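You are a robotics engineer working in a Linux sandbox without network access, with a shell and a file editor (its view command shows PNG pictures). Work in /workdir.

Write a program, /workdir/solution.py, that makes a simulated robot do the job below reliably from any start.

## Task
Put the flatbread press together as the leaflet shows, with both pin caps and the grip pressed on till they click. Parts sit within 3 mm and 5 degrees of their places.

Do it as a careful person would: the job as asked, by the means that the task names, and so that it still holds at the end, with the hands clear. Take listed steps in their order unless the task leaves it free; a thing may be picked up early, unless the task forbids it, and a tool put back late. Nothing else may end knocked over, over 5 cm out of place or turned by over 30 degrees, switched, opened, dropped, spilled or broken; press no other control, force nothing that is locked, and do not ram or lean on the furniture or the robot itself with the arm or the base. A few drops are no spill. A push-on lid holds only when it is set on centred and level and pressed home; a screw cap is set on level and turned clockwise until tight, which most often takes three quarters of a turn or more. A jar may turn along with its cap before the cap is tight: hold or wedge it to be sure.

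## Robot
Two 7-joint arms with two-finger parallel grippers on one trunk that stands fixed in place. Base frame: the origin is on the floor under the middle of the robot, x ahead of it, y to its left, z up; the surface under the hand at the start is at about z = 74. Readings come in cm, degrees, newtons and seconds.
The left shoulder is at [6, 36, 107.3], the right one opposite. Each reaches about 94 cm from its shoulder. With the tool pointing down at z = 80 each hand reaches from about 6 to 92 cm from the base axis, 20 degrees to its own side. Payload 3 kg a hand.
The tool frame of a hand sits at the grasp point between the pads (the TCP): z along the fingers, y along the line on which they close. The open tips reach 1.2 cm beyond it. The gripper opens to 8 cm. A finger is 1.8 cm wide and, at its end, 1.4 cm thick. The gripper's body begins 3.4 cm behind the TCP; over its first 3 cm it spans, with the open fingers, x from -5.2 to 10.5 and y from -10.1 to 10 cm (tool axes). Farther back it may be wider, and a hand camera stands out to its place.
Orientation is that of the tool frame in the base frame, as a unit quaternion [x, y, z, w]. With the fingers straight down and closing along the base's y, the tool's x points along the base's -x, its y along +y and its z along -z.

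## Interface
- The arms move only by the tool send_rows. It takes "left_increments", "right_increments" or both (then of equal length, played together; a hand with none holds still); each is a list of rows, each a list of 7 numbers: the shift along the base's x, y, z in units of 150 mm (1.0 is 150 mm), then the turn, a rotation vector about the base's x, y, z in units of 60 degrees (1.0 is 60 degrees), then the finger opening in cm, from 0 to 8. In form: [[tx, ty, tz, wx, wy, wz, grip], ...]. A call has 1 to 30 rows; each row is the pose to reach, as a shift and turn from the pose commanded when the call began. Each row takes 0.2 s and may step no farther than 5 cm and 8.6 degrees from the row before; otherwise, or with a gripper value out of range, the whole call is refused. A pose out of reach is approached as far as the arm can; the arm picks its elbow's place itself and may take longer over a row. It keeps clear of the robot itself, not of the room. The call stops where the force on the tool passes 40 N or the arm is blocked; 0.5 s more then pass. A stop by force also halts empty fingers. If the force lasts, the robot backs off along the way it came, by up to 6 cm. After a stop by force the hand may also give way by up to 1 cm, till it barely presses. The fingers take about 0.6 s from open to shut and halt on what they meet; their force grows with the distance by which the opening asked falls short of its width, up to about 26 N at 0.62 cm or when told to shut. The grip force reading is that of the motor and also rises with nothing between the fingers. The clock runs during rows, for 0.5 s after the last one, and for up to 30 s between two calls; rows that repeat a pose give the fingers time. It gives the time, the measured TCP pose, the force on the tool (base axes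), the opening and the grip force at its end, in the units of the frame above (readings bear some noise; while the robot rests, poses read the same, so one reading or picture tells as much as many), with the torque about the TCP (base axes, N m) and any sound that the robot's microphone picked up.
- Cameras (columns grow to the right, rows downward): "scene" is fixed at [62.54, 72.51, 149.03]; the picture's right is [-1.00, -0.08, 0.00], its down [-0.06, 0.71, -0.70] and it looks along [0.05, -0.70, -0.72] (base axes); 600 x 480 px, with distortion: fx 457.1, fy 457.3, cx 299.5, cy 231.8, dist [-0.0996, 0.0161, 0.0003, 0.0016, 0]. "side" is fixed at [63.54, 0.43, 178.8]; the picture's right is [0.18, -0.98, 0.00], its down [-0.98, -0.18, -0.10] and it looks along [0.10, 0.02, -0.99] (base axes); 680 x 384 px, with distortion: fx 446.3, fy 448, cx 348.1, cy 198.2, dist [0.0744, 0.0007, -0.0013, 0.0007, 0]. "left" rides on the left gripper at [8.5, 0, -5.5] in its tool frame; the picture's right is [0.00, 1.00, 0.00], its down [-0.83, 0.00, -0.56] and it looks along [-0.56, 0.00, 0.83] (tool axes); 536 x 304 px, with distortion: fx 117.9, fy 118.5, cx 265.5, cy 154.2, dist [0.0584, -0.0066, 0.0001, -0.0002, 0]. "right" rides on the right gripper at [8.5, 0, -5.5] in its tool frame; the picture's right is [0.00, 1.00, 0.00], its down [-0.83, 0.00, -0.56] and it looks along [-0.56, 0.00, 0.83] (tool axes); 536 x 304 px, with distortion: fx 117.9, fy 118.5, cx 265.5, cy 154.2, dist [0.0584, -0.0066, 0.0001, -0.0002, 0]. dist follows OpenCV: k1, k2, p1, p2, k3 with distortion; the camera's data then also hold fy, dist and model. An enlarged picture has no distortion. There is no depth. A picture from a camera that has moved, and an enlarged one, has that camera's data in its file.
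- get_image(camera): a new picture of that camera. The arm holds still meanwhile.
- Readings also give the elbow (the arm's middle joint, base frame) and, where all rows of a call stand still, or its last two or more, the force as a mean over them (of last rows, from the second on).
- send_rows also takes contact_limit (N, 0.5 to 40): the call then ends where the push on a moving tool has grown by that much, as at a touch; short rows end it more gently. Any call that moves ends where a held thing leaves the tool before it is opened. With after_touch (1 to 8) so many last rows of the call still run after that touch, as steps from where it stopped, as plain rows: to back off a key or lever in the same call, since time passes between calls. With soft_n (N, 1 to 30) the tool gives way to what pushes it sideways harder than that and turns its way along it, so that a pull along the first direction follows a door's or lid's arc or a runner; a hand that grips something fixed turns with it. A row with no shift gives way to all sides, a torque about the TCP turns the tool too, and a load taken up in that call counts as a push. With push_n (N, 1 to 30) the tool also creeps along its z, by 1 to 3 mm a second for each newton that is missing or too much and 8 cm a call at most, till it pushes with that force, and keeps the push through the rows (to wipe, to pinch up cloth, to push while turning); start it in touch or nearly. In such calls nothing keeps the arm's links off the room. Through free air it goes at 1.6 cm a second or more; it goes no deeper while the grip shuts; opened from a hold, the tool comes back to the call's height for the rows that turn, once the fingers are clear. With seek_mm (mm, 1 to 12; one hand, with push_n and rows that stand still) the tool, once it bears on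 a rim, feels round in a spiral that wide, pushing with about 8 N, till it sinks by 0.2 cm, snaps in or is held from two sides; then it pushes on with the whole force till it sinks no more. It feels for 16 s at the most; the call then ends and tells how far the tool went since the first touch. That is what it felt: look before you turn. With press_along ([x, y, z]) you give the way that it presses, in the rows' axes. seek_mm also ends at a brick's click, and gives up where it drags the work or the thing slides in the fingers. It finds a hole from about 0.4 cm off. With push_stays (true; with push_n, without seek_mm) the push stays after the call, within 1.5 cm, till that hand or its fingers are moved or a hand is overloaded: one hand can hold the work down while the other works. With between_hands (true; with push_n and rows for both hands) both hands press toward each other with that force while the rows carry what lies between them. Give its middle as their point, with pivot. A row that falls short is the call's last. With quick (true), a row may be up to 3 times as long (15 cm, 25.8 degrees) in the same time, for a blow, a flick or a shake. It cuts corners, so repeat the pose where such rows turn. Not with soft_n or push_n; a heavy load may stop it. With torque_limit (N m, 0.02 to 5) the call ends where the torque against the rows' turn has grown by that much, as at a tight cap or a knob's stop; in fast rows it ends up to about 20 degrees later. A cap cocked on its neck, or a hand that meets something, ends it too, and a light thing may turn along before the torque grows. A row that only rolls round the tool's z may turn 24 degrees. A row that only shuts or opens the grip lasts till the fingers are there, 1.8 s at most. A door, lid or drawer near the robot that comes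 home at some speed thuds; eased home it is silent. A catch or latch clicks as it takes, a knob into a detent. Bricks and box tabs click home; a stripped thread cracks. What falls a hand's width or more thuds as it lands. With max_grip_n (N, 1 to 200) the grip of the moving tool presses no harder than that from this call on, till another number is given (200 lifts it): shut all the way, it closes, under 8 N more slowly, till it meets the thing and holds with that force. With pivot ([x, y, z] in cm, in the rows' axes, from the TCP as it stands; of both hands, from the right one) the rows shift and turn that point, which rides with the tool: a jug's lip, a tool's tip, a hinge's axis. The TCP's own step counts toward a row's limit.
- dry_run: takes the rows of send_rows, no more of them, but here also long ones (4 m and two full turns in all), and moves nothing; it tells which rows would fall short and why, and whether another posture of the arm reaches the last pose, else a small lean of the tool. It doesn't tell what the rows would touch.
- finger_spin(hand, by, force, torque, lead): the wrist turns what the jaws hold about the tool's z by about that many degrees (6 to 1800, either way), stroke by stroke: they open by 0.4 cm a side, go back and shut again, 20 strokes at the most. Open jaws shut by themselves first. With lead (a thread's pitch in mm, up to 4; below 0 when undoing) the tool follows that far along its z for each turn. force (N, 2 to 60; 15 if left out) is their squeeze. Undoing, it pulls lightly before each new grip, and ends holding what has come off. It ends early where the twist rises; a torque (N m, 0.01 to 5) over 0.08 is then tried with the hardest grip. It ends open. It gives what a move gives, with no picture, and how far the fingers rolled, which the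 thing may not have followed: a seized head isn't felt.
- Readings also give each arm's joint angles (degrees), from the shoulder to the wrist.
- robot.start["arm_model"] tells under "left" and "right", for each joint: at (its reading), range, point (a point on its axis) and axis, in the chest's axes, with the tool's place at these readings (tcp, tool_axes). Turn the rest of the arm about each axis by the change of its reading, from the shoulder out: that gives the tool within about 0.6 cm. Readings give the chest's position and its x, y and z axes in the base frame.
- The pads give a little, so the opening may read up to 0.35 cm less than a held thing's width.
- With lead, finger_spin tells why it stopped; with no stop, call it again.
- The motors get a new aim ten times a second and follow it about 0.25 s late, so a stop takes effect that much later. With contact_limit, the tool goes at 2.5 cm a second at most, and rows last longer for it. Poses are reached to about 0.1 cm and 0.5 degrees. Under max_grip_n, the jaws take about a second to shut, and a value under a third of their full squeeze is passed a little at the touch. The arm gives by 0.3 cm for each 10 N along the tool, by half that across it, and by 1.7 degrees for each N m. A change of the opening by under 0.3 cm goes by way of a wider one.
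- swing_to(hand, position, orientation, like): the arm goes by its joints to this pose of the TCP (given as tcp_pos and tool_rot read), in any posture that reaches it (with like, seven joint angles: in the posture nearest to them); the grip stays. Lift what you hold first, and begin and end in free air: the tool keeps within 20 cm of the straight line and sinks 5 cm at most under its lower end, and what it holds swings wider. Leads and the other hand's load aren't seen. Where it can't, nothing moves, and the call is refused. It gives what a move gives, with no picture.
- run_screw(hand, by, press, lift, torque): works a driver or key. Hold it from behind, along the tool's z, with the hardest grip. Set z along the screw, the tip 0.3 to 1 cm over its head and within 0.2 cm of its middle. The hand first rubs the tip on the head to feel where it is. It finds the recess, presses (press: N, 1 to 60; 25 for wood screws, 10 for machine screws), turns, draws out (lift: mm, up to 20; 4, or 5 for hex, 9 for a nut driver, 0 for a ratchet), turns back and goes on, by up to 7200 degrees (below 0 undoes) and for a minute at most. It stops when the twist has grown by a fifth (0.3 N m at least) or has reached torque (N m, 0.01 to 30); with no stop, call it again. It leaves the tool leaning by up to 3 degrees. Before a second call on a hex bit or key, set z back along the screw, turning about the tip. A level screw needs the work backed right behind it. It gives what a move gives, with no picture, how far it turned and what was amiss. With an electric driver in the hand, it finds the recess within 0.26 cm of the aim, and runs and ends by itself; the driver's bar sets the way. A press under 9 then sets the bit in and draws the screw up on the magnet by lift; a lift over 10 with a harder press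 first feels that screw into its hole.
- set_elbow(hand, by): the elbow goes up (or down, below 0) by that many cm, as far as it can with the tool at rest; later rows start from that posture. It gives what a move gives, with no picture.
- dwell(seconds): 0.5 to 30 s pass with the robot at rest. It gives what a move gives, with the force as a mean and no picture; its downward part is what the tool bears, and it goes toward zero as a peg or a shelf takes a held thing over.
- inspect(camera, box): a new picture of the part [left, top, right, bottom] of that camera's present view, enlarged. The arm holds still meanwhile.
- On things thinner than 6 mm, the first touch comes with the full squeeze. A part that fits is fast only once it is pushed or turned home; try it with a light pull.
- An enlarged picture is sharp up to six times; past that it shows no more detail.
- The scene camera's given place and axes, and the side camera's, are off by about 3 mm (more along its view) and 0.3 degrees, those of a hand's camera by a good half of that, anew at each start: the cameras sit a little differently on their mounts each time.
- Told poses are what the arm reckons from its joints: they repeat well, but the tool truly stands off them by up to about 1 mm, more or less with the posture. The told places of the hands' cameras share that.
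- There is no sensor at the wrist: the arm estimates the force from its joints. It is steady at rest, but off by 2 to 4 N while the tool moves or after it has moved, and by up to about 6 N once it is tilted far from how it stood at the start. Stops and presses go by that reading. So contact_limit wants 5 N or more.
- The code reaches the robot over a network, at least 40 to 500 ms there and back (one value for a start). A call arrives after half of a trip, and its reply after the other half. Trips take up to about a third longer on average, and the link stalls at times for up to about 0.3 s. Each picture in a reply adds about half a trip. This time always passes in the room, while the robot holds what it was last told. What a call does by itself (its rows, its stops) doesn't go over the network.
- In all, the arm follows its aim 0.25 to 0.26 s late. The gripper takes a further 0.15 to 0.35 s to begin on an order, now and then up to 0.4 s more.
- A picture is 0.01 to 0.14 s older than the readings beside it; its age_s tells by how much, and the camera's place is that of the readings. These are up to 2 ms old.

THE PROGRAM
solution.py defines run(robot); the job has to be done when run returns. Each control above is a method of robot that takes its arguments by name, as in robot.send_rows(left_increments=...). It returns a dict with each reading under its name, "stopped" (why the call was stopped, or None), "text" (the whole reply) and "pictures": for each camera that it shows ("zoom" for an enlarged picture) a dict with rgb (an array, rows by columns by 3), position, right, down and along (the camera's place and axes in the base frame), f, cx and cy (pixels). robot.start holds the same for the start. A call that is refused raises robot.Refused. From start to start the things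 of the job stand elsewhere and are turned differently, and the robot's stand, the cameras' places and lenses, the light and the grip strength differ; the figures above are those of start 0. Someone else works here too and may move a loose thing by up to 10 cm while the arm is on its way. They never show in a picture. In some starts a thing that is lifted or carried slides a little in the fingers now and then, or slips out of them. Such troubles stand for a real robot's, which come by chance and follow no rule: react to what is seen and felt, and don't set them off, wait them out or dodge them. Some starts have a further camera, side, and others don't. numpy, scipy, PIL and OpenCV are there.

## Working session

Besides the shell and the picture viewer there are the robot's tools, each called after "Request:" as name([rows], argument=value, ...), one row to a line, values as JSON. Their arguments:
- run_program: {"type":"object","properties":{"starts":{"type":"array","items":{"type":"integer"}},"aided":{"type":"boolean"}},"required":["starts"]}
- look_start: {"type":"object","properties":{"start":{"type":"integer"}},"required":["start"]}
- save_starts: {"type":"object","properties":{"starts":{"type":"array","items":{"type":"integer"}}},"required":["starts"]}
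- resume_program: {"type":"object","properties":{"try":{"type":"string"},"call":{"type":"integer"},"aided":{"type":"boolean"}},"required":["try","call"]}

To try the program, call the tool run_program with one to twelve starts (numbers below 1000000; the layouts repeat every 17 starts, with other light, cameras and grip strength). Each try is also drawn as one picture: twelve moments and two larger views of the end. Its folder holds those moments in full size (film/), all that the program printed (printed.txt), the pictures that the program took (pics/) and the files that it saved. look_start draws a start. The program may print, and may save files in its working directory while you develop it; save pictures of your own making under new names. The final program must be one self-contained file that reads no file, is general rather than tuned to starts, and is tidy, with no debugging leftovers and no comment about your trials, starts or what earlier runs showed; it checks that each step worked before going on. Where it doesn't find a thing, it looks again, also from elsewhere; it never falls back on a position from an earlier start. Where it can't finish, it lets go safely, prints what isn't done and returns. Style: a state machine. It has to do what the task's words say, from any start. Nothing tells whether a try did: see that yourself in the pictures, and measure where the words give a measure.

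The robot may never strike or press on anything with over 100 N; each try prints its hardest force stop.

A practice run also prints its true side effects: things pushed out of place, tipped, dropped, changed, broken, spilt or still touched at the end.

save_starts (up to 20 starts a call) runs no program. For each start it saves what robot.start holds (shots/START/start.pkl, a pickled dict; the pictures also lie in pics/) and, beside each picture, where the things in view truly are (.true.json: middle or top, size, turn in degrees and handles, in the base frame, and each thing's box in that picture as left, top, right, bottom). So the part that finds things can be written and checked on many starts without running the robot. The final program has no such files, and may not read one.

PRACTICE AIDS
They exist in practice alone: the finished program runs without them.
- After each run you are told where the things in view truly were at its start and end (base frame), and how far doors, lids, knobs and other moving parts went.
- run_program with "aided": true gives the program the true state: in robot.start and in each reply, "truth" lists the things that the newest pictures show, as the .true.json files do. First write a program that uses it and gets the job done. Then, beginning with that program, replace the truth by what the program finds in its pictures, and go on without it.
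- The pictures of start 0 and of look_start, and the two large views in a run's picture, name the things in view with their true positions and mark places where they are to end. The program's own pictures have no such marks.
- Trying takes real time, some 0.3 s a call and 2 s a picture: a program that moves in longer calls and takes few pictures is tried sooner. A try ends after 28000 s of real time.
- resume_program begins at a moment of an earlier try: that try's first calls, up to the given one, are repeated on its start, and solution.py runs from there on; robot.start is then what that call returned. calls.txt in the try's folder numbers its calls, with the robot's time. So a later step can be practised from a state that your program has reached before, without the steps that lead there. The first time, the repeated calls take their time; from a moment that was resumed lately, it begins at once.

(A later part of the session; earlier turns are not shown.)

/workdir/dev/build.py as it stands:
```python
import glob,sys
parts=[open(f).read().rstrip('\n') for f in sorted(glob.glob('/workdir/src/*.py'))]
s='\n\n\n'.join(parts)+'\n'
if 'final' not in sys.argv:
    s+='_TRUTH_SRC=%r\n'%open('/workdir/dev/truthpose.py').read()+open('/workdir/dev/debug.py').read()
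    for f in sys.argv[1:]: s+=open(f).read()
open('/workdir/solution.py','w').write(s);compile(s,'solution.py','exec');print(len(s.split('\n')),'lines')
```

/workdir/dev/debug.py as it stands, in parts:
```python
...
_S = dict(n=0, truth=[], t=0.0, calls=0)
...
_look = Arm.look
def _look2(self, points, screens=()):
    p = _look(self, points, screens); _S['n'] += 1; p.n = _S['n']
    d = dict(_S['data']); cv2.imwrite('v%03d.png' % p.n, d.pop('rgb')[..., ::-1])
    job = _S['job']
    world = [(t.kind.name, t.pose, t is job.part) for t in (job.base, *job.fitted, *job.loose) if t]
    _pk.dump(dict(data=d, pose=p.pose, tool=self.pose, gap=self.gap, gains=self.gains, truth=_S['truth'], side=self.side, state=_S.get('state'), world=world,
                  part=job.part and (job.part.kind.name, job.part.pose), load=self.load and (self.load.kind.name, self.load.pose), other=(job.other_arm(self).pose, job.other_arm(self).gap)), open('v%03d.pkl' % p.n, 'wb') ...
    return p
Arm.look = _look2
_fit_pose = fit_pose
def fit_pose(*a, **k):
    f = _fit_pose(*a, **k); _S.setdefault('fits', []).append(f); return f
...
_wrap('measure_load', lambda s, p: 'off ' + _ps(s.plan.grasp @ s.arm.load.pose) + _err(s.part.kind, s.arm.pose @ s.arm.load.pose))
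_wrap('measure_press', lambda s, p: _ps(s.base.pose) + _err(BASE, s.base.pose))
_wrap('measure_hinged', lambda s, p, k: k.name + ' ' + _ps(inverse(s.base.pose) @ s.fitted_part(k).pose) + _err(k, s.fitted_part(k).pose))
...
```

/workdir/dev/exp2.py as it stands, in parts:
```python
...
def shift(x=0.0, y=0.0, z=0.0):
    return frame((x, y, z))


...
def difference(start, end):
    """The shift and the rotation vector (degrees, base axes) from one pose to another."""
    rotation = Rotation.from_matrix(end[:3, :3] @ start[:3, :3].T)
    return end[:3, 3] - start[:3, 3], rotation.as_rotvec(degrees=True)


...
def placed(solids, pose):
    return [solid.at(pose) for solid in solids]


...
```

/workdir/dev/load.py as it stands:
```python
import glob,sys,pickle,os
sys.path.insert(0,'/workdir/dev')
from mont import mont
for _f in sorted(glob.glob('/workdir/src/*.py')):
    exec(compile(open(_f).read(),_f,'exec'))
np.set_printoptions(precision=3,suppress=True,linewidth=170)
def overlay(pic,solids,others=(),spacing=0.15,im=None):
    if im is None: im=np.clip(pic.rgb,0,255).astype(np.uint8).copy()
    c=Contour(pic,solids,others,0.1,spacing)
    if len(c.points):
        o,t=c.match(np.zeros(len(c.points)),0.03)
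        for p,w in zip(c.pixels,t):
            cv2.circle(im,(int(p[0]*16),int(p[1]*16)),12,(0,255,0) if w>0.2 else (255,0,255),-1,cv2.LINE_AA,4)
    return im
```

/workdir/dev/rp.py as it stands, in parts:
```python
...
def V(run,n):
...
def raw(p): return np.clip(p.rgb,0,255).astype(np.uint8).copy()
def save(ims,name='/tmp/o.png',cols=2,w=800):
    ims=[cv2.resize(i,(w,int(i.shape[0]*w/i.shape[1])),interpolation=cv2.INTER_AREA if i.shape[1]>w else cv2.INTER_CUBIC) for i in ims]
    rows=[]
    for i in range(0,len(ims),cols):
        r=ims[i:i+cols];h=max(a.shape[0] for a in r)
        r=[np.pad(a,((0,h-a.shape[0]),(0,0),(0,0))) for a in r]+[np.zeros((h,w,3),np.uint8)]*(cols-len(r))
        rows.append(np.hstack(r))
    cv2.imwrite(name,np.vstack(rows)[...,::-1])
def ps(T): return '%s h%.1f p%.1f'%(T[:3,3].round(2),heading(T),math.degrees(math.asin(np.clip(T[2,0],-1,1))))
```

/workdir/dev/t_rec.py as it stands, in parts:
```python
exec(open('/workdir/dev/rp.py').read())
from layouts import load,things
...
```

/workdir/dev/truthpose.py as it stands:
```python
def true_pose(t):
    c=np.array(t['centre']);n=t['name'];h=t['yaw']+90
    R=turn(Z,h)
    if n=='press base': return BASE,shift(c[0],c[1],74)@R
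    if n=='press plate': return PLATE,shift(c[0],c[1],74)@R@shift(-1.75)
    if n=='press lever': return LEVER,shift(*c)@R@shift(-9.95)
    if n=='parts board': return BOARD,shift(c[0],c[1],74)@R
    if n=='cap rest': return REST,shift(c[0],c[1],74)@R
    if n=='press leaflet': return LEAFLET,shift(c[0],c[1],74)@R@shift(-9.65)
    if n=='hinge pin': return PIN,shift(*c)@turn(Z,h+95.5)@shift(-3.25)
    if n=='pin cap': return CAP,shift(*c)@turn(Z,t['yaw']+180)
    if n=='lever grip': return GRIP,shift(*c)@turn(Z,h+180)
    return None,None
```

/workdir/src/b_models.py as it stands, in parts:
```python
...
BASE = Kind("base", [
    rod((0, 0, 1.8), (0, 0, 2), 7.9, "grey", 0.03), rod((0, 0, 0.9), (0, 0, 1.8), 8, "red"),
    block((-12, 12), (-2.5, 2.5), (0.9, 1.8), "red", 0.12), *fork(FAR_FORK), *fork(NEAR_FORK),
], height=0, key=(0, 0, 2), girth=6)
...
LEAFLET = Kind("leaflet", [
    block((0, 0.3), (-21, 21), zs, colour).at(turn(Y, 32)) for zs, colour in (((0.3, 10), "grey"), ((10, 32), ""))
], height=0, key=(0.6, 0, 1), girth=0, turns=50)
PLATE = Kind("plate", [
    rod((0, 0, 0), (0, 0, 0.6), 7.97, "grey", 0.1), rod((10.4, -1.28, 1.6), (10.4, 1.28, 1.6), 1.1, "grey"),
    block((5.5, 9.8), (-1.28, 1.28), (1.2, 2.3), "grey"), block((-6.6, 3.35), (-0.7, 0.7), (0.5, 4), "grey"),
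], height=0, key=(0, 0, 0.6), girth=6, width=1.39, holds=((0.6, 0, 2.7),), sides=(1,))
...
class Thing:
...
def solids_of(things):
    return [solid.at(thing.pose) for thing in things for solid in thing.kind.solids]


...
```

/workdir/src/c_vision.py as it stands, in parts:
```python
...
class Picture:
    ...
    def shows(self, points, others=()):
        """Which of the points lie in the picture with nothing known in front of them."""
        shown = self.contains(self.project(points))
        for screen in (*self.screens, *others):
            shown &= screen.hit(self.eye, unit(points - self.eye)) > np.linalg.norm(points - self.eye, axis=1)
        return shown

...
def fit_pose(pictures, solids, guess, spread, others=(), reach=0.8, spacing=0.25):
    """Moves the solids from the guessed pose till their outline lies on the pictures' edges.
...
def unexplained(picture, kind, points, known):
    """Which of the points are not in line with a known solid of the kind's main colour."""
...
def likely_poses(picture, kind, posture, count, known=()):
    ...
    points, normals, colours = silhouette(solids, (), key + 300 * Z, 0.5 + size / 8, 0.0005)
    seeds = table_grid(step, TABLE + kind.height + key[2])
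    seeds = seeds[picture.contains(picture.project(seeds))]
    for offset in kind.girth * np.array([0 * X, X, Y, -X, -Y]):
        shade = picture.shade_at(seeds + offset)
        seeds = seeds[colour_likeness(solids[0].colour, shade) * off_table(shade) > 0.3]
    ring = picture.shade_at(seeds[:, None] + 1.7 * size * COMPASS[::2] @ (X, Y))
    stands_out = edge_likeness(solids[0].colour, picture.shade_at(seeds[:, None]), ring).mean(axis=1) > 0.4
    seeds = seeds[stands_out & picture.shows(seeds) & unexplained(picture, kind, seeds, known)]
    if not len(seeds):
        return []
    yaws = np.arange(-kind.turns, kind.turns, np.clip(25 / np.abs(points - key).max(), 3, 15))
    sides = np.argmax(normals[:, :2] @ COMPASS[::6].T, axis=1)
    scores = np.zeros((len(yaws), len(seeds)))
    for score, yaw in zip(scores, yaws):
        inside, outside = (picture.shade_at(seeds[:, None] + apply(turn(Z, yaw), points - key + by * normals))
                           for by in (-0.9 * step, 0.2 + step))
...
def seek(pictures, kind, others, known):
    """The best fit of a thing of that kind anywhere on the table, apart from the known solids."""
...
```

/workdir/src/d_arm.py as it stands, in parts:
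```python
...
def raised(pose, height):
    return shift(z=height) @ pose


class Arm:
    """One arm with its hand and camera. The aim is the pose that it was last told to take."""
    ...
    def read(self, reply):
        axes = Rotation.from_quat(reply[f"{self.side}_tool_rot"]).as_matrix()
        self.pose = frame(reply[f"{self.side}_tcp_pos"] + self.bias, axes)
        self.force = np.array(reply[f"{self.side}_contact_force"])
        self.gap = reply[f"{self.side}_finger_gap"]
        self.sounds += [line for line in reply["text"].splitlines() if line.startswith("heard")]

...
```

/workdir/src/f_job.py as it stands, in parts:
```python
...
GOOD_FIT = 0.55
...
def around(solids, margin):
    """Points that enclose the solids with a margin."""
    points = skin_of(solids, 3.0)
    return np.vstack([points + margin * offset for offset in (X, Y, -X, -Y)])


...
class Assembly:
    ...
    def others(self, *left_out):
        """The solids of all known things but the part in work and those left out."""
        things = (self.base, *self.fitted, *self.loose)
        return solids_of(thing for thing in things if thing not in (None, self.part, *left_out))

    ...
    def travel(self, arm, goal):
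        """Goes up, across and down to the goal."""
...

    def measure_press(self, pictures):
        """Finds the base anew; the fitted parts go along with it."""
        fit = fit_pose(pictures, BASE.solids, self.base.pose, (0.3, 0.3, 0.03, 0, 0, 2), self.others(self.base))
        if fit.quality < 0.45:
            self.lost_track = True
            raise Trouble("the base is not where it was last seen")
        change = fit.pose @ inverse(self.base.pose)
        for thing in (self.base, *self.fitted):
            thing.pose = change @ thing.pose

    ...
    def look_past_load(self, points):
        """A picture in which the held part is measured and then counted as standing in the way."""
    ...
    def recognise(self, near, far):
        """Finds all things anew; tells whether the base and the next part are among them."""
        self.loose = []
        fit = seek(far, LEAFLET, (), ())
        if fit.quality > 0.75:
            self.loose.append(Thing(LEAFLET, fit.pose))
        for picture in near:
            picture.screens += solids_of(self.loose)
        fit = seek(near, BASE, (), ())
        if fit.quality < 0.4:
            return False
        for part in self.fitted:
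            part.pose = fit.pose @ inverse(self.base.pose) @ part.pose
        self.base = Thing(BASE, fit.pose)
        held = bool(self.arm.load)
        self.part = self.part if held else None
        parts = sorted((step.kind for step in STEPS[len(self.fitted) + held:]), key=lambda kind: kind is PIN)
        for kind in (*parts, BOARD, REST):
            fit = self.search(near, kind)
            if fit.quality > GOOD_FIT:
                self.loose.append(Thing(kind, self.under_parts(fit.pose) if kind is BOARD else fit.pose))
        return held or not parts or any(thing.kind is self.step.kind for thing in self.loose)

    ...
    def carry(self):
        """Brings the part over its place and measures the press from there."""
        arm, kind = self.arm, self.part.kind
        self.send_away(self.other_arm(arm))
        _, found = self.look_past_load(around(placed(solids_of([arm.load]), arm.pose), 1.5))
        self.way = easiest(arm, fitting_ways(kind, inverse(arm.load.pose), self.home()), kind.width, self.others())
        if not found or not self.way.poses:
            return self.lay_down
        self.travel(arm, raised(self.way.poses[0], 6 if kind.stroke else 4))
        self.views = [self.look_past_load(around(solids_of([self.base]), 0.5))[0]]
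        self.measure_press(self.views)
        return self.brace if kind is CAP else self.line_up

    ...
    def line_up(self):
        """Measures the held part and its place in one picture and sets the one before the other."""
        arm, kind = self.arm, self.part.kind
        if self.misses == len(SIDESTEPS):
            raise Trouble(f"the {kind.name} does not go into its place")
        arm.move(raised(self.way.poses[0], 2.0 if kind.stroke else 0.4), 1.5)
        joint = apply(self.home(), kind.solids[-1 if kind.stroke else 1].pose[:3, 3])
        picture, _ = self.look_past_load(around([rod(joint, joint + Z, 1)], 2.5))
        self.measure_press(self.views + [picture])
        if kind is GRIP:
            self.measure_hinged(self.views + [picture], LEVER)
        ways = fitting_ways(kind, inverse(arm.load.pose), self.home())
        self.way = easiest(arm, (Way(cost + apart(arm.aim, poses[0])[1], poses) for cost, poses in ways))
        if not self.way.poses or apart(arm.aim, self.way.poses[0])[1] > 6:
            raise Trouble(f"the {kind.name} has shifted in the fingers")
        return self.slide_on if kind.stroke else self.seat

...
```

Request:
run_program(starts=[7], aided=true)

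```text
start 7: the program ran to its end; ended at 326 s after 162 calls; force stops 0; side effects: none; picture: runs/013_start7/film.png
truly, at the start (base frame, cm): press plate middle [66.6, 28.5, 76.0], turned -3.0 degrees; press lever middle [69.6, -13.6, 77.0], turned -77.0 degrees; hinge pin middle [70.4, -25.7, 77.0], turned -82.0 degrees; hinge pin middle [63.1, -27.4, 77.0], turned -82.0 degrees; pin cap middle [81.3, 19.5, 76.6], turned 90.0 degrees; pin cap middle [81.2, 26.5, 76.6], turned 90.0 degrees; lever grip middle [78.9, -21.7, 77.0], turned -77.0 degrees; parts board middle [71.1, -20.9, 75.5], turned -77.0 degrees; press base middle [72.0, 3.5, 77.8], turned -90.0 degrees; cap rest middle [81.3, 23.0, 75.1], turned -90.0 degrees
truly, at the end (base frame, cm): press plate middle [66.7, 28.5, 76.0], turned -3.0 degrees; press lever middle [69.6, -13.6, 77.0], turned -77.0 degrees; hinge pin middle [70.4, -25.7, 77.0], turned -82.0 degrees; hinge pin middle [63.1, -27.4, 77.0], turned -82.0 degrees; pin cap middle [81.3, 19.5, 76.6], turned 90.0 degrees; pin cap middle [81.2, 26.5, 76.6], turned 90.0 degrees; lever grip middle [78.9, -21.7, 77.0], turned -77.0 degrees; parts board middle [71.1, -20.9, 75.5], turned -77.0 degrees; cap rest middle [81.3, 23.0, 75.1], turned -90.0 degrees; press base middle [72.0, 3.5, 77.8], turned -90.0 degrees
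(90.0,90)
    seek v49 lever q0.96 [ 59.9  -15.87  76.95] h13.0 p-0.1 ERR [-0.   -0.03 -0.07] (-77.0,90)
    seek v49 cap q1.00 [81.51 19.55 76.29] h90.7 p0.4 ERR [ 0.21  0.05 -0.31] (90.0,90)
    seek v49 grip q0.98 [ 78.73 -21.78  76.98] h12.1 p-3.2 ERR [-0.36 -0.12 -0.  ] (-77.0,91)
    seek v49 pin q0.95 [ 63.8  -30.75  76.79] h104.1 p-1.4 ERR [-0.09 -0.2  -0.29] (-82.0,90)
    seek v49 pin q0.93 [ 71.16 -29.16  76.63] h100.6 p-6.4 ERR [ 0.16 -0.29 -0.73] (-82.0,90)
    seek v49 parts board q0.99 [ 71.06 -21.04  74.  ] h12.9 p-0.0 ERR [-0.04 -0.14 -0.05] (-77.0,0)
    seek v49 cap rest q0.81 [81.58 22.85 74.  ] h0.0 p-0.0 ERR [ 0.28 -0.15 -0.05] (-90.0,0)
[266s #136] carry 
    load v51 q0.99/394 off [ 0.01  0.02 -0.1 ] h-0.2 p0.2 ERR [-0.06  0.06 -0.03] (89.0,0)
    load v52 q0.99/385 off [ 0.03  0.01 -0.1 ] h-0.2 p0.2 ERR [-0.02  0.   -0.08] (-89.0,0)
    press v52 q0.38/39 [72.01  3.38 74.  ] h-0.0 p-0.0 ERR [ 0.01 -0.12  0.05] (-90.0,0)
Trouble: the base is not where it was last seen.
[282s #141] recover 
[284s #143] survey 
    seek v55 leaflet q0.46 [102.44  17.21  74.  ] h-27.5 p0.0
    seek v54 base q0.83 [71.97  3.37 74.  ] h-0.1 p-0.0 ERR [-0.03 -0.13  0.05] (-90.0,0)
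    seek v54 cap q1.00 [81.54 26.78 76.13] h-83.3 p-6.6 ERR [ 0.34  0.28 -0.47] (90.0,90)
    seek v54 lever q0.97 [ 59.86 -15.86  76.85] h13.0 p-0.2 ERR [-0.04 -0.03 -0.18] (-77.0,90)
    seek v54 cap q1.00 [81.49 19.57 76.24] h-90.3 p-0.3 ERR [ 0.19  0.07 -0.36] (90.0,90)
    seek v54 grip q0.98 [ 78.76 -21.81  76.79] h-167.7 p1.7 ERR [ 0.06 -0.06 -0.22] (-77.0,91)
    seek v54 pin q0.96 [ 63.76 -30.76  76.73] h103.9 p0.5 ERR [-0.12 -0.21 -0.24] (-82.0,90)
    seek v54 pin q0.91 [ 71.15 -29.2   76.51] h100.5 p-5.3 ERR [ 0.16 -0.31 -0.79] (-82.0,90)
    seek v54 parts board q0.99 [ 71.02 -21.03  74.  ] h12.9 p-0.0 ERR [-0.08 -0.13 -0.05] (-77.0,0)
    seek v54 cap rest q0.80 [81.52 22.84 74.  ] h-0.1 p-0.0 ERR [ 0.22 -0.16 -0.05] (-90.0,0)
[295s #150] carry 
    load v56 q0.99/394 off [ 0.01  0.02 -0.1 ] h-0.2 p0.2 ERR [-0.06  0.08 -0.11] (90.0,0)
    load v57 q0.99/382 off [ 0.03  0.01 -0.11] h-0.2 p0.3 ERR [-0.09  0.07 -0.11] (-90.0,0)
    press v57 q0.38/45 [71.97  3.37 74.  ] h-0.1 p-0.0 ERR [-0.03 -0.13  0.05] (-90.0,0)
Trouble: the base is not where it was last seen.
[311s #155] give_up 
Not done: plate, plate's pin, plate's pin cap, lever, lever's pin, lever's pin cap, grip
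      #159 l [66.61, 27.33, 76.74] F [0.3, 0.1, -3.8] gap 1.4 25.7 
real 436s cpu 73s pictures 57
```

```bash
cd /workdir && head -32 runs/013_start7/printed.txt; cat > dev/show.py <<'EOF'
# python3 dev/show.py RUN n n n ...  : pictures with the believed world overlaid (append r for raw)
exec(open('/workdir/dev/rp.py').read())
ims=[]
for a in sys.argv[2:]:
    if '=' in a: continue
    p=V(sys.argv[1],int(a.rstrip('r')));im=raw(p)
    if not a.endswith('r'):
        ts=p.world+[t for t in [p.load or p.part] if t]
        for t in ts: overlay(p,solids_of([t]),solids_of([u for u in ts if u is not t]),spacing=.3,im=im)
    cv2.putText(im,'%s %s'%(a,p.d['state']),(4,14),0,.5,(255,255,0),1);ims.append(im)
o=dict(x.split('=') for x in sys.argv if '=' in x)
save(ims,cols=int(o.get('c',2 if len(ims)<5 else 3)),w=int(o.get('w',560 if len(ims)<5 else 440)))
EOF
python3 dev/show.py 013 4 8 9 10 11 12
```

```text
[2s #4] survey 
    seek v8 leaflet q0.10 [106.11 -11.67  74.  ] h46.8 p0.0
    seek v7 base q0.77 [71.91  3.43 74.  ] h-0.2 p-0.0 ERR [-0.09 -0.07  0.05] (-90.0,0)
    seek v7 plate q1.00 [66.39 26.7  73.98] h87.4 p-1.7 ERR [-0.05 -0.   -0.07] (-3.0,0)
    seek v7 cap q0.99 [81.27 26.38 76.48] h-88.8 p-1.4 ERR [ 0.07 -0.12 -0.12] (90.0,90)
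    seek v7 lever q0.97 [ 59.86 -15.87  76.92] h13.0 p0.3 ERR [-0.05 -0.02 -0.03] (-77.0,90)
    seek v7 cap q0.93 [81.33 19.35 76.47] h88.4 p-0.9 ERR [ 0.03 -0.15 -0.13] (90.0,90)
    seek v7 grip q0.95 [ 78.77 -21.78  76.84] h-167.5 p1.4 ERR [ 0.07 -0.04 -0.16] (-77.0,91)
    seek v7 pin q0.95 [ 71.17 -29.17  76.54] h100.7 p-7.1 ERR [ 0.17 -0.3  -0.86] (-82.0,90)
    seek v7 pin q0.94 [ 63.8  -30.82  76.57] h104.2 p-1.9 ERR [-0.09 -0.27 -0.54] (-82.0,90)
    seek v7 parts board q0.96 [ 71.03 -21.03  74.  ] h13.0 p-0.0 ERR [-0.07 -0.13 -0.05] (-77.0,0)
    seek v7 cap rest q0.83 [81.41 22.86 74.  ] h-179.9 p0.0 ERR [ 0.11 -0.14 -0.05] (-90.0,0)
[11s #16] approach 
    part v10 q0.99/305 plate [66.39 26.81 73.86] h87.2 p0.5 ERR [-0.1   0.04 -0.12] (-3.0,0)
[34s #21] pick left cost 0.2 lean [0. 0.] spin -93
      #23 l [66.54, 27.35, 76.67] F [-1.4, -0.2, 1.1] gap 2.85 0.1 
      #24 l [66.54, 27.35, 76.67] gap 1.4 26.3
      #25 l [66.53, 27.36, 80.12] gap 1.4 26.1
[43s #25] carry 
    load v11 q1.00/376 off [ 0.02  0.02 -0.08] h-0.2 p-0.0 ERR [-0.1   0.08 -0.13] (-3.0,0)
    load v12 q0.99/381 off [ 0.03  0.01 -0.07] h-0.2 p0.1 ERR [-0.03  0.1  -0.1 ] (-90.0,0)
    press v12 q0.41/44 [71.91  3.43 74.  ] h-0.2 p-0.0 ERR [-0.09 -0.07  0.05] (-90.0,0)
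Trouble: the base is not where it was last seen.
[47s #29] recover 
[50s #31] survey 
    seek v15 leaflet q0.45 [102.49  17.34  74.  ] h-27.6 p0.0
    seek v14 base q0.83 [71.99  3.4  74.  ] h-0.1 p-0.0 ERR [-0.01 -0.1   0.05] (-90.0,0)
    seek v14 cap q0.98 [81.4  19.37 76.48] h-90.2 p0.4 ERR [ 0.1  -0.13 -0.12] (90.0,90)
    seek v14 lever q0.96 [ 59.89 -15.86  76.97] h13.0 p-0.1 ERR [-0.02 -0.01 -0.04] (-77.0,90)
    seek v14 cap q1.00 [81.48 26.67 76.27] h-89.6 p-0.3 ERR [ 0.28  0.17 -0.33] (90.0,90)
    seek v14 grip q0.98 [ 78.73 -21.77  76.96] h-167.8 p2.6 ERR [ 0.03 -0.03 -0.05] (-77.0,91)
    seek v14 pin q0.96 [ 63.78 -30.72  76.82] h104.0 p0.0 ERR [-0.11 -0.17 -0.18] (-82.0,90)
```

View /tmp/o.png

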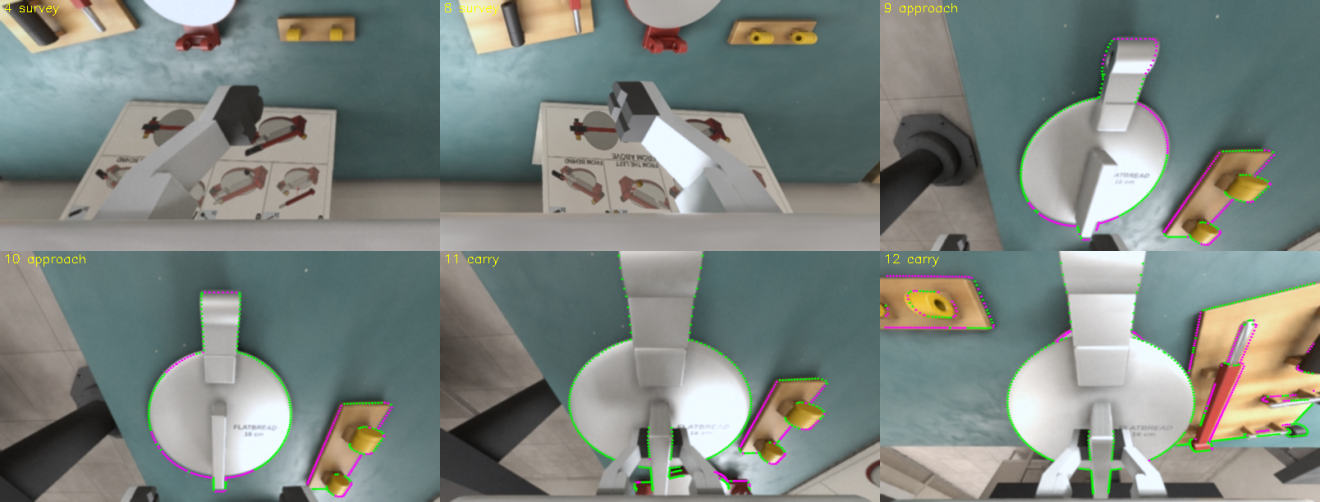

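```bash
cd /workdir && python3 - <<'EOF'
s=open('src/c_vision.py').read()
s=s.replace("seeds = seeds[stands_out & picture.shows(seeds) & unexplained(picture, kind, seeds, known)]","seeds = seeds[stands_out & (picture.shows(seeds) | (size > 10)) & unexplained(picture, kind, seeds, known)]")
open('src/c_vision.py','w').write(s)
s=open('src/f_job.py').read()
s=s.replace('''    def measure_press(self, pictures):
        """Finds the base anew; the fitted parts go along with it."""
        fit = fit_pose(pictures, BASE.solids, self.base.pose, (0.3, 0.3, 0.03, 0, 0, 2), self.others(self.base))
''','''    def measure_press(self, pictures, play=1.0):
        """Finds the base anew; the fitted parts go along with it."""
        spread = play * np.array((0.5, 0.5, 0.03, 0, 0, 2))
        fit = fit_pose(pictures, BASE.solids, self.base.pose, spread, self.others(self.base), 0.3 + 0.6 * play, 0.15)
''')
s=s.replace('''        self.travel(arm, raised(self.way.poses[0], 6 if kind.stroke else 4))
        self.views = [self.look_past_load(around(solids_of([self.base]), 0.5))[0]]
        self.measure_press(self.views)
''','''        above = raised(self.way.poses[0], 6 if kind.stroke else 4)
        self.travel(arm, shift(0, 15 * arm.sign, 3) @ above if kind is PLATE else above)
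        self.views = [self.look_past_load(around(solids_of([self.base]), 0.5))[0]]
        self.measure_press(self.views)
        self.travel(arm, above)
''')
s=s.replace("        self.measure_press(self.views + [picture])\n","        self.measure_press([picture], 0.15)\n")
s=s.replace("seek(far, LEAFLET, (), ())","max((seek(far[::order], LEAFLET, (), ()) for order in (1, -1)), key=lambda f: f.quality)")
open('src/f_job.py','w').write(s)
EOF
cat > /tmp/a.py <<'EOF'
exec(open('/workdir/dev/rp.py').read())
for ns in ((4,8),(8,4),(15,)):
    P=[V('013',n) for n in ns];f=seek(P,LEAFLET,(),());print(ps(f.pose),f[1:])
print([ps(T) for p in P for k,T in p.true if k is LEAFLET])
EOF
python3 /tmp/a.py; sed -i 's/^MOST_TROUBLES = .*/MOST_TROUBLES = 10/' src/f_job.py; echo "MOST_TROUBLES = 3" > /tmp/few.py; python3 dev/build.py /tmp/few.py
```

```text
[98.66  4.78 74.  ] h-3.6 p0.0 (np.float64(0.31993061335751694), 112, np.float64(0.0849811512650851))
[98.66  4.78 74.  ] h-3.6 p0.0 (np.float64(0.32005916303471377), 112, np.float64(0.08505392468913621))
[98.32  4.15 74.  ] h-2.2 p0.0 (np.float64(0.8720793219741948), 57, np.float64(0.46186347202464906))
[]
1460 lines
```

Request:
run_program(starts=[7], aided=true)

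```text
start 7: the program crashed; ended at 52 s after 31 calls; force stops 0; side effects: press plate is still touched; picture: runs/014_start7/film.png
truly, at the start (base frame, cm): press plate middle [66.6, 28.5, 76.0], turned -3.0 degrees; press lever middle [69.6, -13.6, 77.0], turned -77.0 degrees; hinge pin middle [70.4, -25.7, 77.0], turned -82.0 degrees; hinge pin middle [63.1, -27.4, 77.0], turned -82.0 degrees; pin cap middle [81.3, 19.5, 76.6], turned 90.0 degrees; pin cap middle [81.2, 26.5, 76.6], turned 90.0 degrees; lever grip middle [78.9, -21.7, 77.0], turned -77.0 degrees; parts board middle [71.1, -20.9, 75.5], turned -77.0 degrees; press base middle [72.0, 3.5, 77.8], turned -90.0 degrees; cap rest middle [81.3, 23.0, 75.1], turned -90.0 degrees
truly, at the end (base frame, cm): press plate middle [73.7, 3.3, 81.3], turned -91.0 degrees; press lever middle [69.6, -13.6, 77.0], turned -77.0 degrees; hinge pin middle [70.4, -25.7, 77.0], turned -82.0 degrees; hinge pin middle [63.1, -27.4, 77.0], turned -82.0 degrees; pin cap middle [81.3, 19.5, 76.6], turned 90.0 degrees; pin cap middle [81.2, 26.5, 76.6], turned 90.0 degrees; lever grip middle [78.9, -21.7, 77.0], turned -77.0 degrees; press base middle [72.0, 3.5, 77.8], turned -90.0 degrees; cap rest middle [81.3, 23.0, 75.1], turned -90.0 degrees; parts board middle [71.1, -20.9, 75.5], turned -77.0 degrees; press leaflet middle [108.5, 4.1, 87.3], turned -94.0 degrees
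0.2 p-0.0 ERR [-0.1  -0.09  0.05] (-90.0,0)
    seek v7 plate q1.00 [66.39 26.68 73.97] h87.3 p-1.9 ERR [-0.06 -0.01 -0.09] (-3.0,0)
    seek v7 cap q0.97 [81.26 26.33 76.51] h90.6 p-2.1 ERR [ 0.06 -0.17 -0.09] (90.0,90)
    seek v7 lever q0.98 [ 59.85 -15.88  76.94] h13.0 p0.2 ERR [-0.05 -0.04 -0.03] (-77.0,90)
    seek v7 cap q0.94 [81.31 19.32 76.48] h-90.5 p0.9 ERR [ 0.01 -0.18 -0.12] (90.0,90)
    seek v7 grip q0.94 [ 78.73 -21.79  76.91] h12.2 p-1.8 ERR [-0.36 -0.13 -0.08] (-77.0,91)
    seek v7 pin q0.95 [ 63.79 -30.81  76.64] h104.2 p-2.0 ERR [-0.11 -0.26 -0.48] (-82.0,90)
    seek v7 pin q0.94 [ 71.14 -29.17  76.57] h100.6 p-6.8 ERR [ 0.14 -0.3  -0.81] (-82.0,90)
    seek v7 parts board q0.97 [ 71.02 -21.04  74.  ] h13.0 p-0.0 ERR [-0.08 -0.14 -0.05] (-77.0,0)
    seek v7 cap rest q0.82 [81.4  22.84 74.  ] h-179.5 p0.0 ERR [ 0.1  -0.16 -0.05] (-90.0,0)
[13s #16] approach 
    part v10 q0.98/306 plate [66.41 26.82 73.86] h87.1 p0.4 ERR [-0.09  0.05 -0.13] (-3.0,0)
[36s #21] pick left cost 0.2 lean [0. 0.] spin -93
      #23 l [66.55, 27.37, 76.6] F [-1.1, -0.9, 0.1] gap 2.85 0.1 
      #24 l [66.55, 27.38, 76.6] gap 1.4 26.2
      #25 l [66.54, 27.43, 80.04] gap 1.4 25.8
[44s #25] carry 
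    load v11 q1.00/371 off [-0.04  0.02 -0.02] h-0.2 p0.0 ERR [-0.06  0.07 -0.04] (-3.0,0)
    load v12 q0.99/347 off [-0.05  0.01 -0.01] h-0.2 p0.2 ERR [-0.11  0.1  -0.08] (-90.0,0)
    press v12 q0.91/481 [71.94  3.65 73.91] h0.0 p0.0 ERR [-0.06  0.15 -0.04] (-90.0,0)
[50s #29] line_up 
    load v13 q0.98/387 off [-0.02  0.01 -0.  ] h-0.2 p0.1 ERR [-0.01  0.06 -0.09] (-91.0,0)
Traceback (most recent call last):
  File "solution.py", line 1457, in run
    Assembly(_Robot(robot)).run()
    ~~~~~~~~~~~~~~~~~~~~~~~~~~~^^
  File "solution.py", line 893, in run
    state = state()
  File "solution.py", line 1452, in new
    return old(self)
  File "solution.py", line 1231, in line_up
    self.measure_press([picture], 0.15)
    ~~~~~~~~~~~~~~~~~~^^^^^^^^^^^^^^^^^
  File "solution.py", line 1436, in new
    print('   ', name[8:], 'v%d' % _S['n'], 'q%.2f/%.0f' % (b.quality, b.seen), show(self, *a))
                                                                                ~~~~^^^^^^^^^^
TypeError: <lambda>() takes 2 positional arguments but 3 were given
```

```bash
cd /workdir && sed -i "s/_wrap('measure_press', lambda s, p:/_wrap('measure_press', lambda s, *p:/" dev/debug.py && sed -i 's/np.array((0.5, 0.5, 0.03, 0, 0, 2))/np.array((0.5, 0.5, 0, 0, 0, 2))/' src/f_job.py && cat > /tmp/a.py <<'EOF'
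exec(open('/workdir/dev/rp.py').read())
P=[V('013',n) for n in (4,8)];f=seek(P,LEAFLET,(),())
ims=[overlay(p,placed(LEAFLET.solids,f.pose),spacing=.85) for p in P]
for n in (12,13):
    p=V('014',n);b=p.world[0];ims.append(overlay(p,solids_of([b]),solids_of([p.load])))
save(ims,w=560)
EOF
python3 /tmp/a.py
```

```text
(no output)
```

View /tmp/o.png

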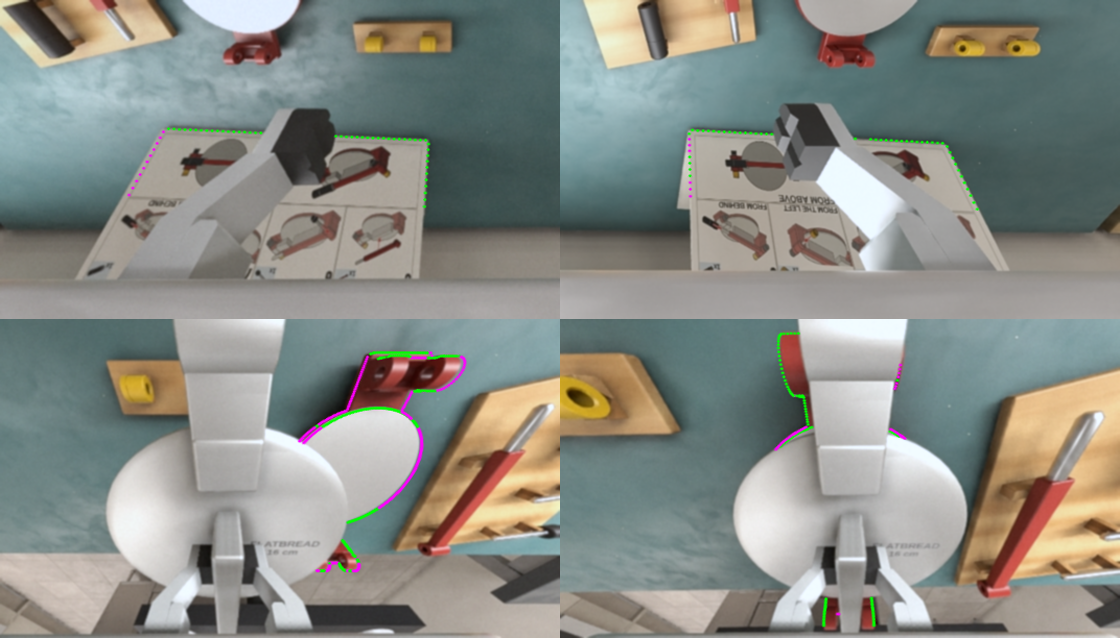

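```bash
cd /workdir && python3 - <<'EOF'
s=open('src/f_job.py').read()
s=s.replace("max((seek(far[::order], LEAFLET, (), ()) for order in (1, -1)), key=lambda f: f.quality)","max((seek([picture], LEAFLET, (), ()) for picture in far), key=lambda f: f.quality)")
s=s.replace("        if fit.quality > 0.75:\n            self.loose.append(Thing(LEAFLET","        if fit.quality > GOOD_FIT:\n            self.loose.append(Thing(LEAFLET")
open('src/f_job.py','w').write(s)
s=open('dev/debug.py').read()
s=s.replace("_fit_pose = fit_pose\n",'''_follow = Arm.follow
_flog = open('follow.txt', 'w')
def _follow2(self, poses, **o):
    a = self.aim
    try: return _follow(self, poses, **o)
    finally:
        print('#%d' % _S['calls'], _S.get('state'), self.side[0], len(poses), 'by', *difference(a, poses[-1]), 'err', *difference(poses[-1], self.pose), 'F', self.force, file=_flog, flush=True)
Arm.follow = _follow2
_fit_pose = fit_pose
''')
s=s.replace("    p = _look(self, points, screens); _S['n'] += 1; p.n = _S['n']\n","    a = self.pose; p = _look(self, points, screens); _S['n'] += 1; p.n = _S['n']\n    print('   look v%d' % p.n, *difference(a, self.pose), file=_flog, flush=True)\n")
open('dev/debug.py','w').write(s)
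EOF
python3 dev/build.py /tmp/few.py
```

```text
1469 lines
```

Request:
run_program(starts=[7], aided=true)

```text
start 7: the program ran to its end; ended at 256 s after 147 calls; force stops 0; side effects: none; picture: runs/015_start7/film.png
truly, at the start (base frame, cm): press plate middle [66.6, 28.5, 76.0], turned -3.0 degrees; press lever middle [69.6, -13.6, 77.0], turned -77.0 degrees; hinge pin middle [70.4, -25.7, 77.0], turned -82.0 degrees; hinge pin middle [63.1, -27.4, 77.0], turned -82.0 degrees; pin cap middle [81.3, 19.5, 76.6], turned 90.0 degrees; pin cap middle [81.2, 26.5, 76.6], turned 90.0 degrees; lever grip middle [78.9, -21.7, 77.0], turned -77.0 degrees; parts board middle [71.1, -20.9, 75.5], turned -77.0 degrees; press base middle [72.0, 3.5, 77.8], turned -90.0 degrees; cap rest middle [81.3, 23.0, 75.1], turned -90.0 degrees
truly, at the end (base frame, cm): press plate middle [73.8, 3.6, 78.0], turned -90.0 degrees; press lever middle [69.6, -13.6, 77.0], turned -78.0 degrees; hinge pin middle [70.4, -25.8, 77.0], turned -156.0 degrees; hinge pin middle [82.4, 3.4, 77.5], turned -180.0 degrees; pin cap middle [81.4, 19.4, 76.6], turned 179.0 degrees; pin cap middle [82.4, 7.2, 77.5], turned -180.0 degrees; lever grip middle [79.0, -21.7, 77.0], turned -77.0 degrees; parts board middle [71.1, -20.9, 75.5], turned -77.0 degrees; cap rest middle [81.4, 22.9, 75.1], turned -90.0 degrees; press base middle [72.0, 3.5, 77.8], turned -90.0 degrees
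arry 
    load v32 q0.94/231 off [-0.05  0.01 -0.02] h-0.3 p1.0 ERR [ 0.09 -0.09  0.  ] (-77.0,90)
    load v33 q0.94/211 off [-0.07  0.01  0.03] h-0.0 p-0.5 ERR [-0.05 -0.03 -0.13] (-89.0,90)
    press v33 q0.24/67 [71.89  3.61 74.  ] h0.6 p-0.0 ERR [-0.11  0.11  0.05] (-90.0,0)
Trouble: the base is not where it was last seen.
[186s #117] recover 
[188s #119] survey 
    seek v36 leaflet q0.93 [98.23  4.86 74.  ] h-4.9 p-0.0
    seek v35 base q0.53 [71.84  3.48 74.  ] h-0.1 p0.0 ERR [-0.16 -0.02  0.05] (-90.0,0)
    seek v35 cap q0.93 [81.32 19.29 76.5 ] h-93.0 p2.2 ERR [-0.08 -0.11 -0.1 ] (179.0,90)
    seek v35 grip q0.16 [67.52  3.98 77.66] h-0.4 p-4.4 ERR [-11.58  25.68   0.67] (-77.0,91)
    seek v35 pin q0.45 [78.68  4.53 76.62] h116.8 p-2.6 ERR [-5.18  4.02 -1.03] (-180.0,90)
    seek v35 parts board q0.62 [ 70.88 -21.18  74.  ] h13.0 p-0.0 ERR [-0.22 -0.28 -0.05] (-77.0,0)
    seek v35 cap rest q0.94 [81.43 22.83 74.  ] h-179.2 p0.0 ERR [ 0.03 -0.07 -0.05] (-90.0,0)
[197s #125] carry 
    load v37 q0.58/235 off [-0.04  0.01 -0.02] h-0.2 p1.7 ERR [-0.04 -0.01  0.15] (-90.0,90)
    load v38 q0.94/210 off [-0.06  0.    0.02] h0.0 p-0.3 ERR [ 0.04  0.02 -0.12] (-90.0,91)
    press v38 q0.00/50 [71.84  3.48 74.  ] h-0.1 p0.0 ERR [-0.16 -0.02  0.05] (-90.0,0)
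Trouble: the base is not where it was last seen.
[214s #129] recover 
[216s #131] survey 
    seek v41 leaflet q0.93 [98.26  4.84 74.  ] h-4.9 p-0.0
    seek v40 base q0.52 [71.82  3.47 74.  ] h-0.1 p0.0 ERR [-0.18 -0.03  0.05] (-90.0,0)
    seek v40 cap q0.93 [81.32 19.32 76.53] h90.5 p-1.0 ERR [-0.08 -0.08 -0.07] (179.0,90)
    seek v40 grip q0.27 [70.6   3.79 77.18] h-1.9 p-4.9 ERR [-8.5  25.49  0.19] (-77.0,91)
    seek v40 pin q0.39 [74.44  3.38 77.98] h36.6 p-3.6 ERR [-5.36  1.92  0.27] (-180.0,90)
    seek v40 parts board q0.79 [ 70.89 -21.19  74.  ] h13.0 p-0.0 ERR [-0.21 -0.29 -0.05] (-77.0,0)
    seek v40 cap rest q0.94 [81.47 22.83 74.  ] h0.9 p-0.0 ERR [ 0.07 -0.07 -0.05] (-90.0,0)
[226s #137] carry 
    load v42 q0.57/237 off [-0.04  0.01 -0.03] h-0.2 p1.7 ERR [-0.04 -0.03  0.13] (-90.0,90)
    load v43 q0.95/210 off [-0.06  0.    0.02] h0.0 p-0.2 ERR [ 0.01  0.03 -0.08] (-90.0,92)
    press v43 q0.00/51 [71.82  3.47 74.  ] h-0.1 p0.0 ERR [-0.18 -0.03  0.05] (-90.0,0)
Trouble: the base is not where it was last seen.
[244s #141] give_up 
Not done: lever, lever's pin, lever's pin cap, grip
      #144 r [67.82, -14.04, 77.7] F [0.0, -0.9, -2.7] gap 1.6 26.2 
real 241s cpu 39s pictures 43
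```

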